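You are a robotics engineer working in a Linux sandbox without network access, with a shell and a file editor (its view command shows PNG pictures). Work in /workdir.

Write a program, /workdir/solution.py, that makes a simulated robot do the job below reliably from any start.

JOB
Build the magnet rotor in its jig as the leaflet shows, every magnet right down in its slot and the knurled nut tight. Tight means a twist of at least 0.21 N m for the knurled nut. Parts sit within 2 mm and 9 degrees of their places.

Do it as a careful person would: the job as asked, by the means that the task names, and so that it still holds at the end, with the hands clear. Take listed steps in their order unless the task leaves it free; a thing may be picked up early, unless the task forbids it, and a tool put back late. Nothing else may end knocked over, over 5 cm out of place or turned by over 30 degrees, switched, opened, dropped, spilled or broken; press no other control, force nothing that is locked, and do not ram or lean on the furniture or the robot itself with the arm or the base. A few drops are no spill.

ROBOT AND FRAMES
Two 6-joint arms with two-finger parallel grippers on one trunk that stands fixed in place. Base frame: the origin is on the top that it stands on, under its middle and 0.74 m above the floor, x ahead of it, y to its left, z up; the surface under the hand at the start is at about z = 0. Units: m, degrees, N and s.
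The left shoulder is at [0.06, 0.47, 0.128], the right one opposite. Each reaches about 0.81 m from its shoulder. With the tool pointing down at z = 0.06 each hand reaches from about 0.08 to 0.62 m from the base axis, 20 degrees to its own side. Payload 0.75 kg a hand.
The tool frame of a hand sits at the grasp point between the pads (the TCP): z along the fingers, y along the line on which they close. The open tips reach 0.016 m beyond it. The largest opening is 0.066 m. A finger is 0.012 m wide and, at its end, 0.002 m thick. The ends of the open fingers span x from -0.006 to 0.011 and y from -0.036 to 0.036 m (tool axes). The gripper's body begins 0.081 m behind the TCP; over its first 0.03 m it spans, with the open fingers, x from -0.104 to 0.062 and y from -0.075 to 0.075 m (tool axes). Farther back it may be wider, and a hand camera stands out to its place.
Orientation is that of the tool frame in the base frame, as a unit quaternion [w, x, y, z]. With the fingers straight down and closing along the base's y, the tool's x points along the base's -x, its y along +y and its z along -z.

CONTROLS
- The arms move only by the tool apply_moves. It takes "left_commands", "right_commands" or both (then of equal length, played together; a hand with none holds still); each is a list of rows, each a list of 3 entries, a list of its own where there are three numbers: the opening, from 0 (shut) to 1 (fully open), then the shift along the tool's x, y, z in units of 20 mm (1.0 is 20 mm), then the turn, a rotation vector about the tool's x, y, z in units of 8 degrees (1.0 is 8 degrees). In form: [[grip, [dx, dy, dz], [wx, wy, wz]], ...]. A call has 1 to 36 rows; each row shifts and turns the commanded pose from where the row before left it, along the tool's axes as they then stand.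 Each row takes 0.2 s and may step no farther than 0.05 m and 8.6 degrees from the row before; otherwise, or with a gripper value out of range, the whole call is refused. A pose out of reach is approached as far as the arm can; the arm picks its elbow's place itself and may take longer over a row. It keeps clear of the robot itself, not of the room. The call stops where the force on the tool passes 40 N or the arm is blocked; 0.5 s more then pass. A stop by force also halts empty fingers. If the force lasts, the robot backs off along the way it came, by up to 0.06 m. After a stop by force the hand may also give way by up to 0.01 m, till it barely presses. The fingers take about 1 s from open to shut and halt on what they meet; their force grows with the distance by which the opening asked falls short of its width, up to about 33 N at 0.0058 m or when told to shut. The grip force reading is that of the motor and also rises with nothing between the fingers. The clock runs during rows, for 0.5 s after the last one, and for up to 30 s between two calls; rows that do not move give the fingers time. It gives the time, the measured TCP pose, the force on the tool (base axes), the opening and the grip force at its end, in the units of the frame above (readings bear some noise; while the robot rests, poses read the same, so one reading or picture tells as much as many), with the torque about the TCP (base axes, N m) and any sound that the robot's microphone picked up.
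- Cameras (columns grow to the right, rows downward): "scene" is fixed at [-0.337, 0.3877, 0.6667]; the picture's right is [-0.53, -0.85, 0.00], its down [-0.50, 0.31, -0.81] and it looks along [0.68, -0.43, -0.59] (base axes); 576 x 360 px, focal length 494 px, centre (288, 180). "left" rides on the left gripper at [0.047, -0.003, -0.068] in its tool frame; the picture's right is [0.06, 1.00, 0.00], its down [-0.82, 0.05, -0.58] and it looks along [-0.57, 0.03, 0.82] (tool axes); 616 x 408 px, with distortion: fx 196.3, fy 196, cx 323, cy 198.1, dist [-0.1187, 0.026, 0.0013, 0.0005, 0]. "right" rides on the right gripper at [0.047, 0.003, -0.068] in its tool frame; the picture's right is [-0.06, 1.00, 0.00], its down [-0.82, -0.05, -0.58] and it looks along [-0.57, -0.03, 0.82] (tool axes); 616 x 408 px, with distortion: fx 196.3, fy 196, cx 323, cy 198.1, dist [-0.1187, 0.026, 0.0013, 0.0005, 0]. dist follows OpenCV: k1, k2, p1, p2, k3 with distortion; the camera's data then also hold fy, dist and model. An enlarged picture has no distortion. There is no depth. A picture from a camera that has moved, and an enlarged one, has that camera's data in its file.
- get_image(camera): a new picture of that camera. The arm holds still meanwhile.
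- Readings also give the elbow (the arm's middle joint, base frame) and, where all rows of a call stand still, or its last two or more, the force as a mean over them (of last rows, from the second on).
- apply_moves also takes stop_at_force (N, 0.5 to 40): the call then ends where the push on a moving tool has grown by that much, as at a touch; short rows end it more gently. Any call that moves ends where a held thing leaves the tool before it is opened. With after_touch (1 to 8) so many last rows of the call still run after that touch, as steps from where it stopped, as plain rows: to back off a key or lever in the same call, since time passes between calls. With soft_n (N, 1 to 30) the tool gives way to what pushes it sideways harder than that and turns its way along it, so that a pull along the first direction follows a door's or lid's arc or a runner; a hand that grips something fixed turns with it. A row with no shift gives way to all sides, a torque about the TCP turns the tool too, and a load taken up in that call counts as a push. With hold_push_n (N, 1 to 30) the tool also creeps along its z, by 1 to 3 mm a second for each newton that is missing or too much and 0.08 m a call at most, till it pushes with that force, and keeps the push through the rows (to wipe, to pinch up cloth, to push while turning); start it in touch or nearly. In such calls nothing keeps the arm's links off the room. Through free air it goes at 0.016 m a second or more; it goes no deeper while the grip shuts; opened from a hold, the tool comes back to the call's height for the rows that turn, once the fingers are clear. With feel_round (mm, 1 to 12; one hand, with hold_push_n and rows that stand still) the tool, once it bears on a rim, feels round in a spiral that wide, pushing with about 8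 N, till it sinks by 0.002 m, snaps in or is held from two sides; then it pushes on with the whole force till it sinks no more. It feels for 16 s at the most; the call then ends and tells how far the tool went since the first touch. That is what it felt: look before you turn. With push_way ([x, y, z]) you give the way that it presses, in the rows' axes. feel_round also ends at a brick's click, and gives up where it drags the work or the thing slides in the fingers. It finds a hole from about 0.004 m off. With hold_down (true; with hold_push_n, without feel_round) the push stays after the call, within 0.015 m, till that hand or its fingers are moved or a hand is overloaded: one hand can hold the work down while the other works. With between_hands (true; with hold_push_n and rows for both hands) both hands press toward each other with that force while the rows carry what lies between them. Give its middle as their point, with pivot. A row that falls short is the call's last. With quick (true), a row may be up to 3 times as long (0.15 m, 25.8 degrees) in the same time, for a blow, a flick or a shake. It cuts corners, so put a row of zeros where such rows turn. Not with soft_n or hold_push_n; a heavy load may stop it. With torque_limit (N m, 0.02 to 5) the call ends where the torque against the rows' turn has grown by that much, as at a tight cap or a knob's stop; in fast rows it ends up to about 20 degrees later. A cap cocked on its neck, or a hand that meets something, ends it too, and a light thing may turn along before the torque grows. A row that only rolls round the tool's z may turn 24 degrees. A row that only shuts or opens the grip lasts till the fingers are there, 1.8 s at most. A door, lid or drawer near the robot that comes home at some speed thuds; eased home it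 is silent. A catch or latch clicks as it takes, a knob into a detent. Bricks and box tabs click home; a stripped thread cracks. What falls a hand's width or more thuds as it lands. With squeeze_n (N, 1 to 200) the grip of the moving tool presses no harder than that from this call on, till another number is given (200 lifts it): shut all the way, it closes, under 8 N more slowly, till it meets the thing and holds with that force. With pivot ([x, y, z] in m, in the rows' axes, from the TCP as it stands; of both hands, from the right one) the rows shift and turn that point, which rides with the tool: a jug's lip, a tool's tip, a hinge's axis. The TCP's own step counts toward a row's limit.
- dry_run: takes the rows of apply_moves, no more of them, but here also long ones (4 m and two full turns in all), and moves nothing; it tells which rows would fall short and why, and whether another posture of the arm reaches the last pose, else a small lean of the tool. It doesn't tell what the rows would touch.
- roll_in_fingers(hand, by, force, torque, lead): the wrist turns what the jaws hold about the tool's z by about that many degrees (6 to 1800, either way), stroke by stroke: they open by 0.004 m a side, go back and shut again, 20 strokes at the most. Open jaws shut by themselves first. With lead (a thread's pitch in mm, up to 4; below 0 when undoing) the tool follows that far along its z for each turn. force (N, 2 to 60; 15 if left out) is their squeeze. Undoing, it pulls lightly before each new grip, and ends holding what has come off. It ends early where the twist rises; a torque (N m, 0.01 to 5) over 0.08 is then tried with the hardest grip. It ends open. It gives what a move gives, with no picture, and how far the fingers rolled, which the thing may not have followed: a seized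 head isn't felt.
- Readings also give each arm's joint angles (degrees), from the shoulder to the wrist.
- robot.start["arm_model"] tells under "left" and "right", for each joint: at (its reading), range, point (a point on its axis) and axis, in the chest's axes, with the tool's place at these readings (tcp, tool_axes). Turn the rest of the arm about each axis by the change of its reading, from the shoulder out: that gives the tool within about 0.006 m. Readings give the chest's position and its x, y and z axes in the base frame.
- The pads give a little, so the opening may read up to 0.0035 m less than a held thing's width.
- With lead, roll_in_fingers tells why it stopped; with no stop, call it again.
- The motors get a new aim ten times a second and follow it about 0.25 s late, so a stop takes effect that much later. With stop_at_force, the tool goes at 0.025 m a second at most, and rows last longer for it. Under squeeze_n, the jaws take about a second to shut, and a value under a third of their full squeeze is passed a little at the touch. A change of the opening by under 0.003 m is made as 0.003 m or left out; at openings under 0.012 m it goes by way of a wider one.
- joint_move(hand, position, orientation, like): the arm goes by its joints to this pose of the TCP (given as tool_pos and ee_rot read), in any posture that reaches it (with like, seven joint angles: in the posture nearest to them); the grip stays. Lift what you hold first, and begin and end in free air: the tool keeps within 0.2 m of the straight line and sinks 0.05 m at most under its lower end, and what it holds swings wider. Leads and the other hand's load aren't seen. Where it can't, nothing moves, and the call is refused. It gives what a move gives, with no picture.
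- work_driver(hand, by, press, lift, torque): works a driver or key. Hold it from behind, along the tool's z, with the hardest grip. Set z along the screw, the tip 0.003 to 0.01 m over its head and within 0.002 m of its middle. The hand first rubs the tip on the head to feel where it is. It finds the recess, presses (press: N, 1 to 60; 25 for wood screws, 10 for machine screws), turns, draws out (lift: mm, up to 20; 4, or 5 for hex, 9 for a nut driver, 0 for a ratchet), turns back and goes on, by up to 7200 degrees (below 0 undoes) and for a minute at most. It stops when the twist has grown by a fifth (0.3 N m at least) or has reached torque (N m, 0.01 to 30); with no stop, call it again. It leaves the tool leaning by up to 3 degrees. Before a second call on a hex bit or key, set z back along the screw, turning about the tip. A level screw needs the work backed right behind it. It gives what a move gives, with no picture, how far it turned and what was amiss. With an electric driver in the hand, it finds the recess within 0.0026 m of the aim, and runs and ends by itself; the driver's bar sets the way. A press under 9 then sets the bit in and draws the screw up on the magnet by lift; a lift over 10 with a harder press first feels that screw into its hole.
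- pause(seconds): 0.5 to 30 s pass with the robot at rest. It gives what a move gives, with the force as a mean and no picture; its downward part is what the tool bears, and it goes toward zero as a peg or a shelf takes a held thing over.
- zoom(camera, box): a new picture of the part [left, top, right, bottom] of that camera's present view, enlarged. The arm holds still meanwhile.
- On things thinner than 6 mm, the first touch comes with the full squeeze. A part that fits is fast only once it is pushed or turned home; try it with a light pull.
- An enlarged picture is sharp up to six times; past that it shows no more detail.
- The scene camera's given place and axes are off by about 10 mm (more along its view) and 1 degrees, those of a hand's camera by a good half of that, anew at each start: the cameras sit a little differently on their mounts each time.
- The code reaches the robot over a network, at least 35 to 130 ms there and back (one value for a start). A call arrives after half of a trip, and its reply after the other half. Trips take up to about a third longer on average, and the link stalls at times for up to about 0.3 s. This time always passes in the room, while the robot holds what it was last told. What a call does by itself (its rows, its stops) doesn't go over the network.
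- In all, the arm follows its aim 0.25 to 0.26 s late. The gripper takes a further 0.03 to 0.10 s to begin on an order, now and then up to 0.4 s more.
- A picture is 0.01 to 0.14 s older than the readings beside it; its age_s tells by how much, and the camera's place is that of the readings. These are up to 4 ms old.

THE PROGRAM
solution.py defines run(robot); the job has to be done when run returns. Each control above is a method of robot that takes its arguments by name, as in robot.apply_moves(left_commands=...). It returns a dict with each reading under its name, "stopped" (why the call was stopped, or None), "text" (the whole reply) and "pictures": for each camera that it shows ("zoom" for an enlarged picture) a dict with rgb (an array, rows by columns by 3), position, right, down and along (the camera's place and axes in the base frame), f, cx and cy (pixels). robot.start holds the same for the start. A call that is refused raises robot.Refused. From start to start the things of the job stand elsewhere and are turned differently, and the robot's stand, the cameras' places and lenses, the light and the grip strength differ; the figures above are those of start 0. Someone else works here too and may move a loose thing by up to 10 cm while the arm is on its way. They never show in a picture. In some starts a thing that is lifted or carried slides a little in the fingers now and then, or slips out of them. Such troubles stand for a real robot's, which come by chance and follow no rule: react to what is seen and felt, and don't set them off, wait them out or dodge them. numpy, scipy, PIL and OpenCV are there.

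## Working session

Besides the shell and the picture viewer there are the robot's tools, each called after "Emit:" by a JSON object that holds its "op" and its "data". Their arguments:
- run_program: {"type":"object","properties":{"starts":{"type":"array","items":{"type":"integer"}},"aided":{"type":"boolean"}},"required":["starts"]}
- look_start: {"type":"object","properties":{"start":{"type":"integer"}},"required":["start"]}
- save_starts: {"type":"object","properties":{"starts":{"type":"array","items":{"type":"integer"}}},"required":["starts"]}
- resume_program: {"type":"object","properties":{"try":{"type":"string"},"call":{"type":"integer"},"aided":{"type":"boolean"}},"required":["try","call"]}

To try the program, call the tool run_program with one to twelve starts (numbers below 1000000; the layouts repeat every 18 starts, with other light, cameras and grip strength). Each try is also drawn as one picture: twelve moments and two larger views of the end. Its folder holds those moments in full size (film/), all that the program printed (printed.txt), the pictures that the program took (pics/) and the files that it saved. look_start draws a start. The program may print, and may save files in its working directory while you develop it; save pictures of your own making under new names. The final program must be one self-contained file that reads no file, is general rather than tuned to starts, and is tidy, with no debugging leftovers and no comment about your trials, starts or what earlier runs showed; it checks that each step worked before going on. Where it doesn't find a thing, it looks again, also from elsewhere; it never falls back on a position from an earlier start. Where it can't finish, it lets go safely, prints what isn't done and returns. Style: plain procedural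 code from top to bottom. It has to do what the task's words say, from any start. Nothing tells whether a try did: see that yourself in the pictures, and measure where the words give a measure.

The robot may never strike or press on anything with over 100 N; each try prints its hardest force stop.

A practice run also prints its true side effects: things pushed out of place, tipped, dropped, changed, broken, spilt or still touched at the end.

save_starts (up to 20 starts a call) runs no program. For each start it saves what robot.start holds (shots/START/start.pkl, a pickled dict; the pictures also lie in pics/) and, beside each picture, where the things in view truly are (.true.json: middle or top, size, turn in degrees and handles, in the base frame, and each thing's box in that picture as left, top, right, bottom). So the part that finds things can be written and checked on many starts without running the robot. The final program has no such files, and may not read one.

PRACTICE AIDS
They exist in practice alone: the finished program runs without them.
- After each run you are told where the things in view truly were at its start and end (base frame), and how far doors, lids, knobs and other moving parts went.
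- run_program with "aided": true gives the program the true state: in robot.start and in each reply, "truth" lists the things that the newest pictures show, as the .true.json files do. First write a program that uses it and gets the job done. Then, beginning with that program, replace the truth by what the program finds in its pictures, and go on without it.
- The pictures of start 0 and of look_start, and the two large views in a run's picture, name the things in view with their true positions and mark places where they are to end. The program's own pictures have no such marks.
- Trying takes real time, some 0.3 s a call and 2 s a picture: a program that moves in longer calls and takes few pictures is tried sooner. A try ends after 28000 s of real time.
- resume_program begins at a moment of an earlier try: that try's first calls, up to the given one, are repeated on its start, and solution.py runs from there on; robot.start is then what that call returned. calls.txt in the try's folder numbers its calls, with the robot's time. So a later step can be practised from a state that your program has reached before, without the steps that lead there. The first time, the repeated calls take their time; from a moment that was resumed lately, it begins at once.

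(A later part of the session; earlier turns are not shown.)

```bash
cd /workdir/dev; cat s/h_handle.py; cat s/i_steps.py
```

```text
# ---------------------------------------------------------------- planning grips

def hand_points(opening):
    """Points on the outside of the fingers and of the hand, in the fingertips' frame."""
    fingers = [(x * (5 + 0.3 * h), y * (opening / 2 + 2 + 0.46 * h), -h)
               for h in (0, 8, 16, 28) for x in (-1, 0, 1) for y in (-1, 1)]
    return np.vstack([fingers, HAND, HAND * [1, 0, 1], HAND * [1, 0.5, 1]])


def opening_for(width):
    return min(66, max(34, width + 14))


def strain(arm, P, opening, room):
    """How awkward it is to work with the fingertips at P, having come from above; inf where it can't be done."""
    points = apply(P, hand_points(opening))
    if points[24:, 2].min() < 5 or off_mast(P) < 30:
        return np.inf
    cost = (angle_between(P[:3, 2], [0, 0, -1]) / 30) ** 2 + max(0, 70 - off_mast(P)) / 5
    cost += max(0, forwardmost(P) - max(P[0, 3] + 20, STATE["jig"][0, 3] + 70)) / 5
    cost += 2 * (np.clip(1 - room(points) / 8, 0, 1) * np.clip(1 - points[:, 2] / 45, 0, 1)).sum()
    if STATE["built"] and P[2, 3] < 60:
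        near = norm((points - STATE["jig"][:3, 3])[:, :2], axis=1) < 45
        cost += 5 * (near & (points[:, 2] < 105)).sum() * (norm((P - STATE["jig"])[:2, 3]) > 30)
    for lift in (0, max(25, CARRY - P[2, 3])):
        q = joints_for(arm, at(z=lift) @ P)
        if q is None:
            return np.inf
        cost += max(0, 50 - np.degrees(q[2])) / 10 + 5 * max(0, abs(q[5]) - 2.6) + 3 * max(0, q[4] - 2)
    return cost


def grips_on(shape, T):
    """The grips that a part offers where it lies: its pose, the fingertips' pose in its frame, the width, a cost."""
    found = []
    for T in [T] + [T @ at(z=shape["height"]) @ rx(180)] * (shape["two_ended"] and tilt_of(T) > 60):
        for yaw, width, cost in shape["grips"]:
            for tilt in range(-180, 180, 5 if leans(T) or "sight" in shape else 10):
                P = T @ at(z=shape["grip_height"]) @ rz(yaw) @ ry(tilt) @ DOWN @ at(z=3)
                lift = max(0, 1.3 - apply(P, corners_of((-5, 5), (-width / 2, width / 2), [0]))[:, 2].min())
                if P[2, 2] < -0.5 and abs(P[2, 1]) < 0.27 and lift < 4.5:
                    unseen = max(0, shape.get("sight", 0) - abs(27.5 - tilt)) / 3
                    found.append((T, inv(T) @ at(z=lift) @ P, width, cost + unseen + 40 * P[2, 1] ** 2))
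    return found


def plan(shape, T, hands, goals_for):
    """The easiest way to take a part and bring it to one of the goals that goals_for lists for a grip."""
    room, starts, ends, best = free_room(middle_of(shape, T), shape["inside"][:, 0].max() + 8), [], {}, (np.inf,)
    for arm in (ARMS[hand] for hand in hands):
        for T, G, width, cost in grips_on(shape, T):
            goals = [(goal, extra) for goal, extra in goals_for(G) if (goal @ G)[2, 2] < -0.5]
            if goals:
                cost += 4 * sum(turn_size(T @ G, P) < 25 for P in STATE["failed grips"])
                starts.append((cost + strain(arm, T @ G, opening_for(width), room), arm, T, G, width, goals))
    for cost, arm, T, G, width, goals in sorted(starts, key=lambda start: start[0]):
        for goal, extra in goals:
            if cost + extra < best[0]:
                key = arm["hand"], *np.round(goal @ G, 2).flat
                if key not in ends:
                    ends[key] = strain(arm, goal @ G, width + 10, room)
                best = min(best, (cost + extra + ends[key], arm, T, G, width, goal), key=lambda option: option[0])
    return best


def turning_place(hand):
    """A bare spot, turned so that the hand can lean far to both sides there."""
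    room, spots = free_room(), corners_of(range(60, 400, 30), range(-80, 520, 30), [0])
    best = np.inf, None
    for spot in spots[np.argsort(-room(spots))[:40]]:
        for yaw in range(0, 360, 30):
            cost = max(0, 70 - room(spot[None])[0]) / 5
            for lean in (-50, 40, 0):
                if cost < best[0]:
                    cost += strain(ARMS[hand], at(*spot) @ rz(yaw) @ at(z=10) @ ry(lean) @ DOWN, 44, room)
            best = min(best, (cost, at(*spot) @ rz(yaw)), key=lambda option: option[0])
    if best[1] is None:
        raise Unfinished("there is no room to turn a part over")
    say("turning place", best[0], six(best[1]))
    return best[1]


def rests_at(shape, place, G):
    """How a part in the grip G can be set down at a turning place; upright is best."""
    rests = [(0, shape["height"] / 2, 0)] + [(90, 15, 30), (-90, 15, 30), (180, 8, 60)] * (shape is NUT)
    spin = np.degrees(np.arctan2(-G[0, 1], G[1, 1]))
    return [(place @ at(z=z) @ ry(tilt) @ rz(-spin) @ at(z=-shape["height"] / 2), cost) for tilt, z, cost in rests]


# ---------------------------------------------------------------- taking and setting down

def take(arm, shape, T, G, width):
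    """Take a part from where it lies; gives its pose in the fingertips' frame."""
    STATE["last seen"] = T
    make_way(arm, T[:3, 3])
    rise(arm)
    set_grip(arm, opening_for(width))
    back, far = -(T @ G)[:3, 2], 75 if shape is SHAFT else 45
    if not travel(arm, at(*far * back) @ T @ G):
        STATE["failed grips"].append(T @ G)
        raise Mishap("the hand didn't get to the " + shape["name"])
    for reach, stages in ((12 if "magnet" in shape["name"] else 22, [far - 22]), (3, [15, 6, 0])):
        seen, share = measure(look_at(arm, shape, T, reach + 3), shape, T, reach)
        if share < 0.4 or angle_between(seen[:3, 2], T[:3, 2]) > 15:
            raise Mishap("the " + shape["name"] + " isn't where it was")
        spin = heading(inv(T) @ seen)
        T = STATE["last seen"] = seen @ rz(-spin) if abs(spin) > 30 else seen
        approach(arm, T @ G, stages, back)
    miss = (inv(T @ G) @ tip_pose(arm))[:3, 3]
    if norm(miss) > 4:
        STATE["failed grips"].append(T @ G)
        raise Mishap("the fingers didn't get round the " + shape["name"])
    set_grip(arm, 0)
    send(arm, [arm["command"]] * 2)
    say("shut", miss, "w %.1f" % arm["width"])
    if not -3.8 < arm["width"] - width < 3.5:
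        STATE["failed grips"].append(T @ G)
        raise Mishap("the fingers missed the " + shape["name"])
    H = at(-miss[0], 0, -miss[2]) @ inv(G) @ inv(T) @ seen
    arm["held"], arm["load"], arm["part"] = width, 0.5 * (shape is CORE), (shape, H)
    STATE["bare"] |= norm((FLOOR - middle_of(shape, T))[:, :2], axis=1) < shape["radius"] * (middle_of(shape, T)[2] < 17)
    move(arm, at(z=25) @ tip_pose(arm), step=5, still=0)
    return H


def in_hand(arm, shape, H, views):
    """Measure how a part sits in the fingers, where it may have slid or swivelled."""
    tip = tip_pose(arm)
    sight = unit((middle_of(shape, H) - arm["mount"][:3, 3]) * [1, 0, 1])
    ways = np.array([sight, np.cross(sight, [0, 1, 0]), [0, 1, 0]])
    poses = [tip @ at(*depth * sight) @ ry(swivel) @ H for depth in range(-6, 7, 2) for swivel in range(-12, 13, 3)]
    shifts = corners_of([-0.7, 0, 0.7], np.arange(-8, 8.1, 0.3), [-0.4, 0, 0.4]) @ ways @ tip[:3, :3].T
    T, _ = search(views, shape, poses, shifts)
    T, share = fit(views, shape, T, [1, 5, 1 if len(shape["grips"]) == 4 else 5, 3, 0.5, 3], frame=tip, reaches=(7, 5, 3, 2, 2))
    for view in views:
        DEBUG(view, shape, T, share, "_held")
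    say("in hand", shape["name"], "%.2f" % share, six(inv(tip) @ T @ inv(H)))
    return inv(tip) @ T if share > 0.35 else H


def let_go(arm, by, back=25):
    """Open by so much and draw the fingers away along their own direction."""
    width, arm["held"], arm["load"] = arm["held"] or arm["width"], 0, 0
    set_grip(arm, width + by)
    move(arm, tip_pose(arm) @ at(z=-back), step=5, still=0)


def lower(arm, T, heights):
    """Go down over T through these heights; False as soon as something holds the hand up."""
    for height in heights:
        move(arm, at(z=height) @ T, step=3)
        trace("%.0f:%.1f,%.1f,%.1f" % (height, *(tip_pose(arm) - at(z=height) @ T)[:3, 3]))
        if tip_pose(arm)[2, 3] - T[2, 3] - max(height, 0) > 4:
            return False
    return True


def set_down(arm, shape, H, goal):
    """Stand a held part on the table."""
    make_way(arm, goal[:3, 3])
    if not travel(arm, at(z=35) @ goal @ inv(H)):
        raise Mishap("the hand didn't get to the bare spot")
    H = in_hand(arm, shape, H, [look_at(arm, shape, tip_pose(arm) @ H, 9)])
    approach(arm, goal @ inv(H), (18, 7))
    lower(arm, goal @ inv(H), (2, -1.5, -4))
    STATE["last seen"] = goal
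    let_go(arm, 14, 55 if shape is SHAFT else 30)


def fetch(shape, T, hands, goals):
    """Take a part so that it can go to one of the goals, setting it down and turning it first if need be."""
    for _ in range(5):
        cost, *choice = plan(shape, T, hands, lambda G: [(goal, 0) for goal in goals if G[2, 2] < -0.6])
        direct = cost < 40 and not (shape is NUT and tilt_of(T) > 60)
        if not direct:
            place = turning_place(hands[0])
            cost, *choice = plan(shape, T, ARMS, lambda G: rests_at(shape, place, G))
        if not choice:
            raise Unfinished("the " + shape["name"] + " lies out of reach")
        arm, T, G, width, goal = choice
        say("plan", shape["name"], arm["hand"], direct, "cost %.1f w %.1f" % (cost, width), six(T @ G @ DOWN), six(goal @ G @ DOWN))
        H = take(arm, shape, T, G, width)
        if direct:
            return arm, H, goal
        set_down(arm, shape, H, goal)
        T = locate(shape, goal, True)
    raise Unfinished("the " + shape["name"] + " couldn't be turned upright")



# ---------------------------------------------------------------- stacking the parts on the jig

PECKS = [(0, 0, 0), (0, 0, 0), (0.7, 0, 2), (-0.7, 0, -2), (0, 0.7, -1), (0, -0.7, 1), (1, 1, 4), (-1, -1, -4),
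         (1, -1, 0), (-1, 1, 0)]


def hover(arm, T, entry):
    """Bring the fingertips well over T."""
    if not travel(arm, at(z=entry + 25) @ T):
        raise Mishap("the hand didn't get to the jig")


def peck(arm, T, offset, entry, end):
    """One try at lowering a part into its place, aimed off by an offset; backs off if it doesn't go in."""
    middle = at(*tip_pose(arm)[:2, 3])
    T = at(*offset[:2]) @ middle @ rz(offset[2]) @ inv(middle) @ T
    approach(arm, T, (entry + 14, entry + 8, entry + 3))
    for _ in range(3):
        miss = (tip_pose(arm) - T)[:2, 3]
        trace("aim %.1f,%.1f" % tuple(miss))
        if norm(miss) > 0.45:
            move(arm, at(*miss * 4 / norm(miss), entry + 7) @ T, step=3)
            approach(arm, T, [entry + 3])
        else:
            break
    if lower(arm, T, np.r_[np.arange(entry - 2, end + 2, -5.5), end]):
        say("peck ok")
        return True
    say("peck BLOCKED")
    move(arm, at(z=entry + 20) @ T, step=4, still=2)
    return False


def stack_on(arm, shape, H, goal, entry, end):
    """Put the held shaft into the jig, or another held part over the shaft."""
    hover(arm, goal @ inv(H), entry)
    for offset in PECKS:
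        H = in_hand(arm, shape, H, [look_at(arm, shape, tip_pose(arm) @ H, 9)])
        if peck(arm, goal @ inv(H), offset, entry, end):
            return let_go(arm, 16)
    raise Mishap("the " + shape["name"] + " didn't go on")


def on_jig(shape, goal):
    """A part's pose if it is on the jig, at whatever height it hangs there."""
    views = views_round(middle_of(shape, goal) + [0, 0, 10], shape["radius"] + 22)
    if not views:
        raise Unfinished("no hand can get a view of the jig")
    poses = [goal @ rz(yaw) for yaw in range(0, max(shape["period"], 1), 6)]
    T, score = search(views, shape, poses, corners_of((-1, 0, 1), (-1, 0, 1), np.arange(-2, 58, 0.5)))
    T, share = fit(views, shape, T, [3, 3, 5, 2, 2, 3], reaches=(7, 5, 3, 2, 2))
    colour = np.mean([share_of(view, shape["colour"], apply(T, shape["inside"])) for view in views])
    for view in views:
        DEBUG(view, shape, T, share, "_onjig")
    say("on jig", shape["name"], "score %.2f share %.2f colour %.2f" % (score, share, colour), six(inv(goal) @ T))
    return T if share > 0.35 and colour > 0.5 else None


def clear_hands():
    """Set down whatever is held and lift both hands clear."""
    for arm in ARMS.values():
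        if arm["held"]:
            shape, H = arm["part"]
            try:
                set_down(arm, shape, H, rests_at(shape, turning_place(arm["hand"]), inv(H))[0][0])
            except Mishap as mishap:
                print("MISHAP", mishap)
        if not arm["held"]:
            set_grip(arm, max(arm["width"], 20))
        rise(arm)


def stack(shape, height, entry, end):
    """Fetch a part and seat it at this height on the jig."""
    seat = STATE["jig"] @ at(z=height)
    goals = [seat @ rz(yaw) for yaw in range(0, 360, shape["period"] or 15)]
    T = locate(shape)
    for _ in range(6):
        try:
            arm, H, goal = fetch(shape, T, ["left", "right"], goals)
            make_way(arm, seat[:3, 3])
            stack_on(arm, shape, H, goal, entry, end)
        except Mishap as mishap:
            print("MISHAP", mishap)
            clear_hands()
        T = on_jig(shape, seat)
        if T is not None and T[2, 3] - height < 1.5 + 2 * (shape is not PLATE):
            return STATE["built"].extend(moved(seat, shape["solids"]))
        if T is None:
            T = locate(shape, STATE["last seen"], True)
    raise Unfinished("the " + shape["name"] + " isn't in its place")


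# ---------------------------------------------------------------- the magnets

def post_watch():
    """Put the left camera where it sees the core and what the right hand holds over it."""
    arm, point = ARMS["left"], apply(STATE["jig"], [0, 0, 105])
    for towards, lean in ((120, 55), (110, 45), (135, 45), (100, 35)):
        T = facing(arm, point, leaning(towards, lean) @ rz(towards) @ DOWN, 230)
        if norm((tip_pose(arm) - T)[:3, 3]) < 10 or travel(arm, T):
            return
    raise Unfinished("the left hand can't get a view of the jig")


def core_in(view):
    """The core's pose as one picture shows it."""
    view["covers"] += STATE["built"][:len(SHAFT["solids"])]
    T = snap(view, CORE, [STATE["core"] @ rz(yaw) for yaw in (-4, -2, 0, 2, 4)], 5, True)[0]
    T, share = fit([view], CORE, T, [0.3, 0.3, 5, 3, 3, 0.7], reaches=(7, 5, 3, 2, 2))
    DEBUG(view, CORE, T, share)
    trace("core %.2f %.1f,%.1f,%.1f,%.1f" % (share, *six(inv(STATE["core"]) @ T)[2:]))
    if share < 0.35:
        raise Mishap("the core isn't to be seen")
    return T


def sight_magnet(arm, shape, H):
    """Measure the held magnet and the core with both hand cameras; gives the grip and the core's pose."""
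    held, fingers = tip_pose(arm) @ H, moved(tip_pose(arm), finger_shape(arm["width"])["wedges"])
    own, below = look_at(arm, shape, held, 9), look_at(arm, CORE, STATE["core"], 2)
    across = look(other(arm), apply(STATE["jig"], [0, 0, 105]), 60)
    across["covers"] += fingers
    core, seen = core_in(below), core_in(across)
    across["camera"] = core @ inv(seen) @ across["camera"]
    return in_hand(arm, shape, H, [own, across]), core


def shades(view, points):
    """How light the points in sight are, in blue, which reflections of brass lack."""
    x, y = np.int32(np.round(pixels_of(view, points[in_sight(view, points)]))).T
    return np.float32(view["rgb"][y, x, 2])


def slot_state(shape, slot):
    """Whether a slot is filled, and whether something dark stands out over the core's face round it."""
    inside, beside = [], []
    for arm in ARMS.values():
        view = look_at(arm, CORE, STATE["core"] @ at(z=15), 8)
        core = core_in(view)
        face = np.median(shades(view, apply(core, ring(27, 30)[:, :3])))
        inside.extend(shades(view, apply(core @ slot, corners_of((-4, -2, 0, 2, 4), (-0.7, 0.7), [30]))) / face)
        around = shades(view, apply(core @ slot, rectangle(0, 0, shape["width"] + 3, 8, 30, 8)[:, :3])) / face
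        beside.append((around < 0.6).sum())
        trace(arm["hand"] + " face %d " % face + " ".join("%.2f" % np.median(np.r_[shades(view, apply(core @ rz(a) @ at(r) @ rz(90), corners_of((-4, -2, 0, 2, 4), (-0.7, 0.7), [30]))) / face]) for r in (14, 22.5) for a in (0, 90, 180, 270)))
    say("slot %.2f" % np.median(inside), *beside)
    return True or np.median(inside) > 0.28, False and max(beside) > 3


def put_magnet(arm, shape, H, slot):
    """Put the held magnet into a slot, given in the core's frame."""
    hover(arm, STATE["core"] @ slot @ inv(H), 60)
    for offset in PECKS:
        H, core = sight_magnet(arm, shape, H)
        T = core @ slot @ inv(H)
        beside_shaft = shape is WIDE and arm["held"] < 6
        if peck(arm, T, offset, 30, (81 if beside_shaft else 75) - T[2, 3]):
            let_go(arm, 4, 15)
            return move(arm, at(z=85) @ T, still=2)
        move(arm, at(z=85) @ T, still=2)
    raise Mishap("the " + shape["name"] + " didn't go into its slot")


def fill_slot(shape, slot):
    """Fetch a magnet, from the tray while it has one, and see it right down in a slot."""
    for _ in range(6):
        in_tray = [i for i, (kind, _) in enumerate(TRAY_SLOTS) if kind is shape]
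        T = STATE["tray"] @ TRAY_SLOTS.pop(in_tray[0])[1] if in_tray else locate(shape, STATE["last seen"], True)
        post_watch()
        try:
            arm, H, goal = fetch(shape, T, ["right"], [STATE["core"] @ slot @ rz(yaw) for yaw in (0, 180)])
            post_watch()
            put_magnet(arm, shape, H, inv(STATE["core"]) @ goal)
            filled, proud = slot_state(shape, slot)
            if filled and not proud:
                return
        except Mishap as mishap:
            print("MISHAP", mishap)
            clear_hands()
    raise Unfinished("a " + shape["name"] + " isn't in its slot")


def fill_slots(shape, radius):
    if "tray" not in STATE:
        STATE["tray"], STATE["core"] = locate(TRAY), STATE["jig"] @ at(z=39.5)
    for yaw in (0, 90, 180, 270):
        fill_slot(shape, rz(yaw) @ at(radius) @ rz(90))
        checkpoint("m%d_%d" % (radius, yaw))


# ---------------------------------------------------------------- the nut

def grip_nut(arm, height, roll):
    """Grip the nut on the shaft from straight above, with the wrist at this roll."""
    tips = [STATE["jig"] @ at(z=height + 5.5) @ rz(yaw) @ DOWN @ at(1) for yaw in range(0, 360, 5)]
    options = [(T, joints_for(arm, T)) for T in tips]
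    T = min((option for option in options if option[1] is not None), key=lambda option: abs(option[1][5] - roll))[0]
    if norm((tip_pose(arm) - T)[:3, 3]) > 15:
        travel(arm, at(z=25) @ T)
        approach(arm, T, (12, 5))
    else:
        swing(arm, at(z=2) @ T)
    approach(arm, T, [0])
    set_grip(arm, 0)
    say("nut grip", (tip_pose(arm) - T)[:3, 3], "q5 %.0f w %.1f" % (np.degrees(arm["q"][5]), arm["width"]))
    if not 26 < arm["width"] < 32:
        raise Unfinished("the nut isn't on the shaft")


def turn_nut(arm, by, step, **options):
    """Turn the gripped nut clockwise about its axis, following the thread; False if it stopped early."""
    axis, count = arm["command"] @ at(2.5), int(np.ceil(by / step))
    angles = by * np.arange(1, count + 1) / count
    return send(arm, [at(z=-angle / 240) @ axis @ rz(angle) @ at(-2.5) for angle in angles], **options)


def screw_nut():
    """Run the nut down in long strokes, then tighten it in short ones."""
    arm, height, twists = ARMS["left"], 83, []
    park(other(arm))
    set_grip(arm, 42)
    for _ in range(20):
        grip_nut(arm, height, 2.6)
        first = arm["q"][5]
        free = turn_nut(arm, 280, 8, torque_limit=0.15)
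        height = max(73.5, height - np.degrees(first - arm["q"][5]) / 240)
        say("turned %.0f height %.1f" % (np.degrees(first - arm["q"][5]), height), free, STATE["reply"]["left_moment"])
        if not free:
            for _ in range(8):
                turn_nut(arm, 4, 2)
                twists.append(STATE["reply"]["left_moment"][2])
                if arm["width"] < 27.7:
                    break
            say("twists", twists, arm["width"])
        set_grip(arm, 42)
        if sum(twist > 0.28 for twist in twists) >= 4:
            break
    rise(arm)
    on_jig(NUT, STATE["jig"] @ at(z=73.5))
    if sum(twist > 0.25 for twist in twists) < 2:
        raise Unfinished("the nut isn't tight")


# ---------------------------------------------------------------- the job

def prepare():
    """Find the jig, calibrate both arms on it and survey the table."""
    for hand in ("right", "left"):
        joint_move(ARMS[hand], PARK[hand])
    STATE["jig"] = find_jig(ARMS["left"])
    if STATE["jig"] is None:
        raise Unfinished("the jig wasn't found")
    for arm in ARMS.values():
        if not any(calibrate(arm, STATE["jig"]) for _ in range(3)):
            raise Unfinished("the " + arm["hand"] + " arm couldn't be calibrated")
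        park(arm)
    STATE["jig"] = anchor(STATE["jig"])
    survey()


STEPS = [("finding the jig", prepare, ()),
         ("the shaft", stack, (SHAFT, 8, 20, -1.5)),
         ("the lower plate", stack, (PLATE, 35.5, 56.5, 0)),
         ("the core", stack, (CORE, 39.5, 52.5, -1)),
         ("the wide magnets", fill_slots, (WIDE, 14)),
         ("the narrow magnets", fill_slots, (NARROW, 22.5)),
         ("the upper plate", stack, (PLATE, 69.5, 22.5, -1)),
         ("the nut", stack, (NUT, 83, 9, -1)),
         ("tightening the nut", screw_nut, ())]
```

```bash
cd /workdir/dev; cat main.py dbg.py rs.sh rep.py md.py rp.py
```

```text
import traceback
RESUME=None
def run(robot):
    t0=time.process_time()
    if RESUME: resume(robot,RESUME[0]);first=RESUME[1]
    else: set_up(Proxy(robot));first=0
    try:
        for i,(name,step,arguments) in list(enumerate(STEPS))[first:]:
            say('=====',name,'cpu %.0f'%(time.process_time()-t0));STATE["failed grips"]=[]
            step(*arguments);checkpoint('s%d'%i)
        for arm in ARMS.values():park(arm)
        say('ALL DONE')
    except SystemExit:pass
    except Exception:print(traceback.format_exc())
    pickle.dump(LOG,open('log.pkl','wb'))
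    builtins.print(*open('out.txt').read().strip().split('\n')[-2:],sep='\n')
import pickle
def draw(view,shape,T,gamma=.7,col=(255,0,0),im=None):
    if im is None: im=np.ascontiguousarray((255*(view['rgb']/255)**gamma).astype(np.uint8))
    uv,_=project(view,T,seen_edges(view,shape,T))
    for u in uv:
        if abs(u).max()<3000: cv2.circle(im,(int(u[0]*16),int(u[1]*16)),14,col,-1,cv2.LINE_AA,4)
    return im
np.set_printoptions(linewidth=200,suppress=True,formatter={'float':'{:6.2f}'.format})
def six(T): return np.r_[np.degrees(rotvec(T)),T[:3,3]]
import os,time,sys,builtins
_OUT=[]
def print(*a,**k):
    if 'robot' not in STATE or not hasattr(STATE['robot'],'n'):return builtins.print(*a,**k)
    with open('out.txt','a') as f:builtins.print(*a,file=f)
LOG=[]
def slimr(r):return {k:({c:{a:b for a,b in p.items() if a!='rgb'} for c,p in v.items()} if k=='pictures' else v) for k,v in r.items() if k not in('text','truth')}
class Proxy:
    def __init__(s,r,n=0): LOG.append((n,'start',{},slimr(r.start)));s.r=r;s.n=n;s.start=r.start;s.Refused=r.Refused;s.truth=r.start.get('truth')
    def __getattr__(s,k):
        f=getattr(s.r,k)
        def g(**kw):
            s.n+=1;r=f(**kw)
            if r.get('truth'):s.truth=r['truth']
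            LOG.append((s.n,k,kw,slimr(r)))
            if r.get('stopped'):print('  [call %d %s stopped: %s]'%(s.n,k,r['stopped']))
            return r
        return g
_N=[0]
def DEBUG(view,shape,T,share=None,tag=''):
    if 'robot' not in STATE:return
    os.makedirs('d',exist_ok=True);_N[0]+=1
    im=draw(view,shape,T) if shape else np.array(view['rgb'],order='C')
    name='%03d_c%d_%s%s'%(_N[0],STATE['robot'].n,shape.get('name','fingers').replace(' ','') if shape else '',tag)
    cv2.putText(im,name+(' %.2f'%share if share is not None else ''),(4,16),0,.55,(255,255,0),1,cv2.LINE_AA)
    cv2.imwrite('d/'+name+'.jpg',im[...,::-1],[1,88])
def checkpoint(name):
    st={k:v for k,v in STATE.items() if k not in('robot','views')};st['slots']=[(s['name'],T) for s,T in TRAY_SLOTS];st['reply']={k:v for k,v in st['reply'].items() if k!='pictures'}
    if 'views' in STATE:
        f=os.path.abspath('views%d.pkl'%STATE['surveys']);st['viewfile']=STATE.get('viewfile') if STATE.get('viewfile','').endswith('views%d.pkl'%STATE['surveys']) else f
        if st['viewfile']==f and not os.path.exists(f):pickle.dump([{k:x for k,x in v.items() if k in('rgb','f','middle','camera','covers','q')} for v in STATE['views']],open(f,'wb'))
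    pickle.dump((st,{h:{k:v for k,v in a.items() if k!='part'} for h,a in ARMS.items()},STATE['robot'].n),open('ck_%s.pkl'%name,'wb'));print('CHECKPOINT',name,'call',STATE['robot'].n,'t',STATE['reply']['time'])
def resume(robot,path):
    st,arms,n=pickle.load(open(path,'rb'));STATE.update(st);ARMS.update(arms);STATE['robot']=Proxy(robot,n)
    if 'slots' in st:TRAY_SLOTS[:]=[({'wide magnet':WIDE,'narrow magnet':NARROW}[k],T) for k,T in st['slots']]
    if 'viewfile' in st:STATE['views']=[mark_colours(dict(v,image=cv2.GaussianBlur(16*np.sqrt(np.float32(v['rgb'])+4),(0,0),.8))) for v in pickle.load(open(st['viewfile'],'rb'))]
def truth(name):
    return [t for t in STATE['robot'].truth if name in t['name']]
_T=[]
def trace(x):_T.append(x)
def say(*a):
    if _T:print('    ',*_T);_T.clear()
    print('[%d %.0fs]'%(STATE['robot'].n,STATE['reply']['time']),*a)
#!/bin/bash
# rs.sh RUN CK FIRST  -> build resuming from checkpoint ; rs.sh alone -> full
cd /workdir/dev; cp main.py e.py
[ -n "$1" ] && echo "RESUME=('/workdir/runs/$1/ck_$2.pkl',$3)" >> e.py
[ -n "$4" ] && cat $4 >> e.py
./mk.sh e.py; [ -n "$1" ] && grep -h "CHECKPOINT $2 " /workdir/runs/$1/{printed,out}.txt -s; python -m pyflakes /workdir/solution.py 2>/dev/null | head
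import sys,glob,re
for d in sorted(glob.glob('/workdir/runs/%s_start*'%sys.argv[1]),key=lambda d:int(d.split('start')[-1])):
    L=open(d+'/out.txt').read().split('\n');o=[];
    for l in L:
        if '=====' in l:o.append('|'+l.split('===== ')[1].split(' cpu')[0].replace('the ','').replace(' ','')[:6])
        elif 'peck ok' in l:o.append('.')
        elif 'peck BLOCKED' in l:o.append('x')
        elif 'MISHAP' in l:o.append('<%s>'%l.split('MISHAP ')[1])
        elif 'stopped:' in l and 'torque grew' not in l:o.append('<STOP %s>'%l.split()[1])
        elif re.search('Error|Unfinished|Refused|Not done',l):o.append('!!'+l[-70:])
        elif 'ALL DONE' in l:o.append(l)
        elif ' plan ' in l and 'False' in l:o.append('T')
    print(d.split('/')[-1],''.join(o))
import sys,glob,re,cv2
from ml import montage
d,sel=sys.argv[1:3];fs=sorted(glob.glob('/workdir/runs/%s/d/*.jpg'%d))
if re.match(r'^[\d,:-]+$',sel):
    idx=set()
    for p in sel.split(','):
        a=p.split(':');idx|=set(range(int(a[0]),int(a[-1])+1))
    fs=[f for f in fs if int(f.split('/')[-1].split('_')[0]) in idx]
else:fs=[f for f in fs if re.search(sel,f.split('/')[-1])]
n=len(fs);cols=int(sys.argv[3]) if len(sys.argv)>3 else 4;sc=float(sys.argv[4]) if len(sys.argv)>4 else .6
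montage([cv2.imread(f)[...,::-1] for f in fs],['']*n,'/workdir/m1.png',cols,sc);print(n)
from lib import *
import json
class Run:
    def __init__(s,name,ck='s0'):
        s.d=d='/workdir/runs/%s/'%name;st,arms,n=pickle.load(open(d+'ck_%s.pkl'%ck,'rb'));STATE.clear();STATE.update(st);ARMS.update(arms)
        s.log={e[0]:e for e in pickle.load(open(d+'log.pkl','rb'))}
        Z=[n for n,e in s.log.items() if e[1]=='zoom'];P=sorted(glob.glob(d+'pics/*_zoom.png'),key=lambda f:int(f.split('/')[-1].split('_')[0]))
        s.pic=dict(zip(Z[::-1],P[::-1]));s.nz=(len(Z),len(P))
    def view(s,c):
        n,k,kw,r=s.log[c];note(next(s.log[i][3] for i in range(c,-1,-1) if i in s.log and 'left_tool_pos' in s.log[i][3]));arm=ARMS[kw['camera']];p=dict(r['pictures']['zoom'],rgb=cv2.imread(s.pic[c])[...,::-1].copy())
        v=view_of(p,tip_pose(arm)@arm['mount']);v.update(q=arm['q'],covers=moved(tip_pose(arm),finger_shape(arm['width'])['wedges']),call=c,hand=arm['hand']);return v
    def calls(s,pat):
        return [int(f.split('/')[-1].split('_')[1][1:]) for f in sorted(glob.glob(s.d+'d/*%s*.jpg'%pat))]
```

```bash
cd /workdir/dev; cat ds.py t14.py t16.py lib.py mk.sh x.py; ls /workdir/runs | tail -30; ls /workdir
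```

```text
from rp import *
SHP={'ro':SHAFT,'br':PLATE,'sl':CORE,'kn':NUT,'wi':WIDE,'na':NARROW}
RUNS=['039_start%d'%n for n in (108,111,112,114,115,117,120,124,125)]
def load(name):
    r=Run(name);D=pickle.load(open(r.d+'drops.pkl','rb'));S=r.calls('survey');r.W=D['W'];r.sets=[]
    for s in D['sets']:
        r.sets.append(dict(truth=[dict(t,c=apply(r.W,1000*np.array(t['centre'])),shape=SHP.get(t['name'][:2])) for t in s['truth']],
            survey=[c for c in S if s['survey'][0]<c<=s['survey'][1]],
            close=[(dict(t,c=apply(r.W,1000*np.array(t['centre'])),shape=SHP[t['name'][:2]]),[c for c in range(n+1,m+1) if c in r.pic]) for t,n,m in s['close']]))
    r.tray=D['tray'][0],[c for c in range(D['tray'][1]+1,D['tray'][2]+1) if c in r.pic]
    return r
from ds import *
import sys
say=lambda *a:None
import lib;lib.say=say
for name in RUNS[int(sys.argv[1])::2]:
    r=load(name)
    for si,s in enumerate(r.sets):
        for t,cs in s['close']:
            if len(sys.argv)>2 and t['name'][:2] not in sys.argv[2]:continue
            sh=t['shape'];vs=[r.view(c) for c in cs];t0=time.process_time()
            if not vs:continue
            T,sc,share=identify(vs,sh,t['c']+[5,-4,0],si==1,18)
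            d=middle_of(sh,T)-t['c'];tt=t['tilt'];te=abs(tilt_of(T)-tt)
            if sh['two_ended']:te=min(te,abs(180-tilt_of(T)-tt))
            bad=norm(d)>4.5 or te>7
            print(name[9:],si,t['name'][:2],'t%3d z%2d'%(tt,t['c'][2]),'sc %.2f sh %.2f'%(sc,share),'d %.1f %.1f %.1f'%tuple(d),'te %d'%te,'%.0fs'%(time.process_time()-t0),'BAD' if bad else '',flush=True)
            if bad:cv2.imwrite('/tmp/bad_%s_%d_%d.png'%(name[9:],si,cs[0]),np.hstack([cv2.resize(draw(v,sh,T),(300,200),interpolation=cv2.INTER_AREA) for v in vs])[...,::-1])
from rp import *
import re,lib;lib.say=lambda *a:None
for name,ck in (('037_start2','s0'),('037_start6','s0'),('037_start1','s0'),('038_start2','s1')):
    r=Run(name,ck)
    for l in open(r.d+'out.txt'):
        m=re.match(r'\[(\d+) \d+s\] confirm (.*) \[(.*)\] tilt',l)
        if not m:continue
        c=int(m[1]);sh={s['name']:s for s in(SHAFT,PLATE,CORE,NUT,WIDE,NARROW,TRAY)}[m[2]];p=np.array(re.findall(r'-?[\d.]+',m[3]),float)
        cs=[k for k in sorted(r.pic) if k<=c][-2:];vs=[r.view(k) for k in cs]
        T,sc,share=identify(vs,sh,p,sh is not TRAY,sh['reach']+3)
        print('%s(%d,%d,%d t%d) %.2f %.2f'%(sh['name'][:2],*middle_of(sh,T),tilt_of(T),sc,share),end='; ',flush=True)
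    print()
import glob,os
_d=os.path.dirname(os.path.abspath(__file__))
exec(''.join(open(f).read() for f in sorted(glob.glob(_d+'/s/*.py'))+[_d+'/dbg.py']))
from ml import montage
#!/bin/bash
cd /workdir/dev; cat s/*.py dbg.py $1 > /workdir/solution.py; python -m py_compile /workdir/solution.py
SHP={'ro':SHAFT,'br':PLATE,'sl':CORE,'kn':NUT,'wi':WIDE,'na':NARROW}
def drops():
    jig=STATE['jig'];rng=np.random.default_rng(int(jig[0,3]*100));tr=STATE['robot'].start['truth']
    tr=STATE['robot'].get_image(camera='scene')['truth']+tr
    def uniq(tr):
        out=[]
        for t in tr:
            if not any(t['name']==u['name'] and norm(np.subtract(t['centre'],u['centre']))<.004 for u in out):out.append(t)
        return out
    tr=uniq(tr)
    p=max((t['centre'] for t in tr if 'plate' in t['name']),key=lambda c:c[1]);tj=at(1000*p[0]-65,1000*p[1]-259,0)@rz(-90)
    W=(jig if heading(jig)<0 else jig@rz(180))@inv(tj);data=dict(W=W,sets=[]);tray=W@tj@rz(90)@at(28,-225)@rz(-90)
    def close(tr,first):
        out=[]
        for t in tr:
            c=apply(W,1000*np.array(t['centre']))
            if t['name']=='leaflet' or ('magnet' in t['name'] and t['tilt']<3 and abs(c[2]-19)<1):continue
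            if not first and 'plate' in t['name'] and t['tilt']<1 and abs(c[2]-18)<.5:continue
            if c[2]<-20 or norm(c[:2])>750:continue
            say(t['name'],c,t['yaw'],t['tilt'])
            n=STATE['robot'].n;views_round(c+rng.normal(0,4,3)*[1,1,0],SHP[t['name'][:2]]['radius']+20);out.append((t,n,STATE['robot'].n))
        return out
    data['sets'].append(dict(truth=tr,survey=(0,STATE['robot'].n-1),close=close(tr,True)))
    n=STATE['robot'].n;views_round(middle_of(TRAY,tray),140);data['tray']=(tray,n,STATE['robot'].n)
    pickle.dump(data,open('drops.pkl','wb'))
    def drop(arm,shape,share):
        if share:
            rise(arm);here=tip_pose(arm);p=here[:3,3]+share*(jig[:3,3]-here[:3,3])*[1,1,0]
            make_way(arm,p);swing(arm,pose(here[:3,:3],p))
        p=tip_pose(arm)[:3,3];arm['held']=arm['load']=0;set_grip(arm,66);rise(arm);say('dropped',shape['name'],p)
    for key in ('br','ro','kn','sl'):
        shape=SHP[key]
        try:
            t=[t for t in tr if t['name'][:2]==key][0]
            if 3<t['tilt']<177:continue
            T=W@at(*1000*np.array(t['centre']))@rz(t['yaw']+90*(key in('ro','sl'))*0)@rx(t['tilt'])@at(z=-shape['height']/2)
            T=confirm(shape,T,[(t['tilt'],1000*t['centre'][2])])
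            cost,arm,T,G,width,goal=plan(shape,T,ARMS,lambda G:[(T,0)]);take(arm,shape,T,G,width);drop(arm,shape,rng.choice([0,0.25,0.5,0.75]))
        except Exception as e:print('ERR',shape['name'],repr(e))
    for i,share in zip((3,6,0,5),(0,rng.uniform(0,.3),rng.uniform(.3,.7),rng.uniform(.7,1))):
        shape,P=TRAY_SLOTS[i];T=tray@P
        try:
            cost,arm,T,G,width,goal=plan(shape,T,['right'],lambda G:[(T,0)]);take(arm,shape,T,G,width);drop(arm,shape,share)
        except Exception as e:print('ERR',shape['name'],repr(e))
    n=STATE['robot'].n;survey();m=STATE['robot'].n
    for a in ARMS.values():park(a)
    tr=STATE['robot'].get_image(camera='scene')['truth']
    data['sets'].append(dict(truth=tr,survey=(n,m),close=close(tr,False)))
    pickle.dump(data,open('drops.pkl','wb'))
STEPS=[STEPS[0],('drops',drops,())]
028_start12
028_start15
028_start4
028_start6
028_start7
029_start3
030_start3
031_start3
032_start3
033_start3
034_start3
035_start3
036_start3
036_start8
037_start0
037_start1
037_start2
037_start4
037_start6
038_start2
039_start108
039_start111
039_start112
039_start114
039_start115
039_start117
039_start120
039_start123
039_start124
039_start125
__pycache__
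dev
m1.png
m2.png
m3.png
m4.png
mont.py
pics
runs
shots
solution.py
start0
```

View /workdir/start0/pics/000_scene.png

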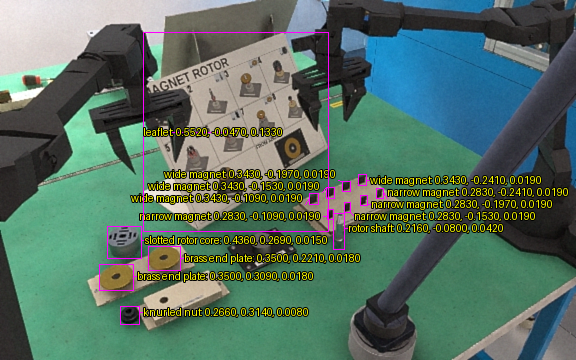

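```bash
cd /workdir/dev; python rep.py 037; python rep.py 038; sed -n 1,200p /workdir/runs/037_start4/out.txt | cut -c1-260 | head -90
```

```text
037_start0 |findin|shaft.|lowerp.|corexx.|widema..x..|narrowxx...xxxxx.|upperp.|nutTT<the nut isn't where it was>T.|tighte[888 1498s] ALL DONE
037_start1 |findin|shaft.|lowerp.|core.|widemaxxxxx.xx..<the wide magnet isn't where it was>T<STOP 491><the fingers didn't get round the wide magnet>!!    raise Unfinished("the " + shape["name"] + " lies out of reach")!!<run_path>.Unfinished: the wide magnet lies out of reach
037_start2 |findin|shaft.|lowerp.|core<the core isn't where it was><the core isn't where it was><the core isn't where it was><the core isn't where it was><the core isn't where it was><the core isn't where it was>!!    raise Unfinished("the " + shape["name"] + " isn't in its place")!!<run_path>.Unfinished: the core isn't in its place
037_start4 |findin|shaft.|lowerp.|core.|widemax....|narrow....|upperp.|nut.|tighte[673 1177s] ALL DONE
037_start6 |findin|shaftxx.!!    raise Unfinished("the " + shape["name"] + " lies out of reach")!!<run_path>.Unfinished: the shaft lies out of reach
038_start2 |drops[502 1021s] ALL DONE
[0 0s] ===== finding the jig cpu 0
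[34 65s] calibrated 11 1.00 0.36
[63 121s] calibrated 11 1.00 0.38
CHECKPOINT s0 call 99 t 179.4
[99 179s] ===== the shaft cpu 16
[99 179s] candidates shaft 0.48(331,246,42 t0) 0.27(175,290,42 t0) 0.20(149,82,42 t0) 0.20(157,74,42 t0) 0.18(159,290,42 t0)
[103 198s] confirm shaft [331.14 245.29  41.99] tilt 0 shares 0.85 0.80
[103 198s] plan shaft left True cost 0.1 w 10.7 [  4.27   3.71 -97.49 331.18 245.55  42.00] [  3.92   3.93 -89.82 185.69  49.92  50.01]
[114 213s] shut [ -0.55   0.22   0.16] w 9.8
[119 221s] in hand shaft 0.79 [  0.17   1.88  -1.67   0.31  -0.01   0.93]
     aim 0.1,0.2 18:0.2,0.6,0.3 12:-0.0,0.8,1.0 7:-0.0,0.7,-0.0 2:-0.2,0.7,1.6 -2:0.0,0.4,0.7
[127 231s] peck ok
[134 243s] on jig shaft score 0.39 share 0.80 colour 1.00 [ -0.15   0.00 177.88  -0.03  -0.22  -0.88]
CHECKPOINT s1 call 134 t 243.4
[134 243s] ===== the lower plate cpu 25
[134 243s] candidates plate 0.38(251,308,18 t0) 0.35(251,220,18 t0) 0.21(248,302,2 t0) 0.14(247,314,18 t0) 0.10(456,-42,18 t0)
[138 252s] confirm plate [250.54 308.16  17.99] tilt 0 shares 0.84 0.82
[138 252s] plan plate left True cost 16.1 w 58.0 [ -0.00  -0.00 -90.00 250.54 308.16  14.99] [ -0.00  -0.00 -104.88 185.69  49.66  34.50]
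[149 268s] shut [ -0.12  -0.40   0.35] w 57.1
[154 276s] in hand plate 0.81 [ -0.45  -1.36  -0.01  -1.15   0.03   1.56]
     aim 0.0,0.7 aim 0.3,-0.5 aim 1.7,-0.0 54:0.2,0.4,0.8 49:0.2,0.1,0.8 44:0.3,0.3,0.0 38:-0.1,-0.2,0.7 32:0.2,-0.3,1.1 27:0.0,-0.1,1.3 22:-0.0,-0.2,0.2 16:0.1,-0.4,1.1 10:-0.1,-0.6,1.7 5:-0.3,-0.2,0.6 0:-0.2,-0.4,0.7
[174 301s] peck ok
[181 314s] on jig plate score 0.57 share 0.53 colour 0.88 [  2.96   1.52  -0.01  -0.29  -0.50  -0.41]
CHECKPOINT s2 call 181 t 314.5
[181 314s] ===== the core cpu 28
[181 314s] candidates core 0.48(41,285,15 t0) 0.19(251,312,15 t0) 0.18(251,222,15 t0) 0.12(185,51,15 t0) 0.12(159,256,15 t0)
[185 328s] confirm core [ 42.58 284.68  14.57] tilt 0 shares 0.99 0.97
[185 328s] plan core left True cost 0.2 w 58.0 [ -0.00  -0.01 -16.18  42.58 284.68  18.57] [ -0.00  -0.00 -74.88 185.69  49.66  58.50]
[196 345s] shut [  0.06  -0.90   0.14] w 57.7
[200 352s] in hand core 0.98 [ -0.02  -0.14   0.13  -0.11  -0.03  -0.25]
     aim -0.1,-0.1 50:-0.1,-0.2,-0.6 45:0.6,-0.5,0.1 40:0.6,-0.5,0.3 34:0.4,0.2,0.1 28:0.2,-0.2,0.1 23:0.1,-0.0,0.2 18:-0.0,-0.1,-0.3 12:0.1,-0.3,-0.2 6:-0.0,-0.0,-0.8 -1:0.2,-0.4,1.0
[213 368s] peck ok
[220 382s] on jig core score 0.58 share 0.92 colour 1.00 [  0.15  -0.14  -0.01  -0.12   0.23  -0.16]
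CHECKPOINT s3 call 220 t 382.1
[220 382s] ===== the wide magnets cpu 37
[220 382s] candidates tray 0.45(214,-175,20 t0) 0.28(214,-131,20 t0) 0.09(213,-264,20 t0) 0.07(174,-193,20 t0) 0.07(179,81,20 t0)
[225 419s] confirm tray [212.69 -174.54  20.01] tilt 0 shares 1.00 0.97
[226 426s] plan wide magnet right True cost 11.4 w 18.9 [  0.02 -25.00   0.10 243.85 -108.49  25.29] [ 19.63 -19.59  88.56 185.72  36.93  60.78]
[238 449s] shut [ -0.12  -0.15   0.58] w 17.9
     core 0.99 0.1,0.2,0.4,0.3 core 0.93 0.1,0.5,-0.0,0.2
[244 457s] in hand wide magnet 0.99 [ -0.21  -0.39  -0.25  -0.59  -0.08  -0.70]
     aim 0.7,-0.2 aim 3.0,-0.7 aim -0.2,1.5 28:0.3,0.8,1.1 22:0.3,2.6,6.4
[255 470s] peck BLOCKED
     core 0.97 -0.1,0.0,0.2,0.0 core 0.91 -0.0,-0.0,-0.2,0.2
[260 474s] in hand wide magnet 0.99 [ -0.32   3.97  -0.10   0.34   0.03  -0.26]
     aim -0.0,-0.8 aim 1.2,0.1 aim 0.1,-0.6 28:-0.5,-0.7,-0.0 22:-0.3,-0.3,-0.1 16:-0.5,-0.4,1.4
[272 490s] peck ok
     core 0.97 -0.5,0.6,-0.2,0.2 left face 97 0.55 0.08 0.13 0.08 0.12 0.09 0.09 0.07 core 0.97 -0.6,0.6,0.2,0.1 right face 116 0.46 0.03 nan 0.03 0.06 0.04 0.09 0.03
[277 494s] slot 0.48 0 0
CHECKPOINT m14_0 call 277 t 494.1
[277 494s] plan wide magnet right True cost 12.7 w 18.9 [  0.01 -15.00   0.10 243.43 -152.49  25.11] [  0.02 -15.00   0.12 200.47  49.69  60.60]
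[288 510s] shut [  0.52  -0.61   0.81] w 17.9
     core 0.90 -0.5,0.1,-0.4,0.2 core 0.95 -0.5,0.7,-0.0,0.4
[294 516s] in hand wide magnet 1.00 [  0.42  -0.39   0.39   0.38  -0.00  -0.26]
     aim 0.4,-0.2 aim 0.4,-0.1 28:0.3,-0.6,-2.3 22:-0.0,-0.2,-1.6 15:0.4,0.3,0.6
[302 527s] peck ok
     core 0.96 -0.3,0.5,-0.0,0.4 left face 97 0.51 0.52 0.13 0.07 0.11 0.08 0.08 0.07 core 0.88 -0.4,-0.1,-0.5,0.1 right face 97 0.49 0.47 0.10 0.03 0.05 0.07 0.05 0.03
[307 532s] slot 0.51 0 0
CHECKPOINT m14_90 call 307 t 532.1
[307 532s] plan wide magnet right True cost 11.4 w 18.9 [  0.02 -25.00   0.10 244.00 -196.49  25.29] [ 19.63 -19.59  88.56 185.66  64.93  60.78]
[318 547s] shut [ -0.04   0.04   0.18] w 17.9
     core 0.96 -0.4,0.3,0.3,0.4 core 0.93 -0.4,0.4,-0.2,0.6
[324 554s] in hand wide magnet 0.99 [ -0.51  -0.24  -0.58  -0.10  -0.09  -0.04]
     aim 0.5,0.4 aim -0.6,0.8 aim -0.4,-0.3 28:-0.4,0.7,0.6 22:0.2,0.2,-0.1 17:-0.3,0.4,0.3 14:0.0,0.1,-0.4
[337 571s] peck ok
     core 0.97 -0.6,0.5,-0.0,0.4 left face 101 0.51 0.52 0.53 0.08 0.15 0.10 0.08 0.08 core 0.97 -0.6,0.3,0.2,0.1 right face 116 0.44 0.45 0.48 0.03 0.03 0.03 0.07 0.02
[342 576s] slot 0.53 0 0
CHECKPOINT m14_180 call 342 t 575.5
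[342 576s] plan wide magnet right True cost 13.0 w 18.9 [  0.02 -25.00   0.10 244.07 -240.49  25.29] [-38.93  -0.04 -175.62 170.42  49.63  60.78]
[353 591s] shut [ -0.48   0.88   0.17] w 17.9
     core 0.98 -0.6,-0.1,0.4,-0.1 core 0.93 -0.6,0.4,-0.2,0.6
[359 601s] in hand wide magnet 0.99 [  0.43  -0.22   0.12  -0.33  -0.03  -0.67]
     aim -0.9,-0.2 aim -1.3,0.6 aim -0.3,0.4 28:-0.1,0.9,1.4 22:0.1,0.2,-1.7 15:0.0,0.2,-1.5
[371 617s] peck ok
     core 0.96 -0.8,0.5,-0.1,0.5 left face 96 0.51 0.49 0.53 0.49 0.16 0.10 0.08 0.07 core 0.98 -0.9,-0.2,0.7,-0.2 right face 106 0.44 0.43 0.44 0.43 0.03 0.02 0.04 0.08
[376 622s] slot 0.48 0 0
CHECKPOINT m14_270 call 376 t 621.6
CHECKPOINT s4 call 376 t 621.6
[376 622s] ===== the narrow magnets cpu 63
[376 622s] plan narrow magnet right True cost 11.4 w 12.9 [-38.93  -0.03 -175.64 181.31 -108.59  25.29] [ 19.63 -19.59  88.56 185.73  28.43  60.78]
[387 637s] shut [ -1.29  -1.08   0.86] w 11.8
     core 0.93 -0.8,0.1,0.1,0.5 core 0.94 -0.9,0.3,-0.2,0.6
[393 645s] in hand narrow magnet 0.99 [ -1.02   0.21  -0.64  -0.42  -0.05   0.62]
     aim -0.1,0.3 28:0.1,0.2,0.1 22:0.1,-0.2,0.0 17:0.2,-0.1,-0.5 14:-0.2,0.3,0.2
[400 654s] peck ok
     core 0.96 -0.7,0.6,-0.1,0.5 left face 93 0.53 0.53 0.55 0.50 0.56 0.08 0.08 0.07 core 0.96 -0.7,0.5,0.2,-0.2 right face 115 0.46 0.47 1.27 0.44 0.47 0.04 0.10 0.03
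[405 658s] slot 0.52 0 0
CHECKPOINT m22_0 call 405 t 658.4
[405 658s] plan narrow magnet right True cost 11.4 w 4.8 [ 19.62 -19.60  88.54 182.65 -151.32  25.29] [ 19.63 -19.59  88.56 208.19  50.98  60.78]
[416 673s] shut [ -3.36  -1.46  -1.07] w 3.9
```

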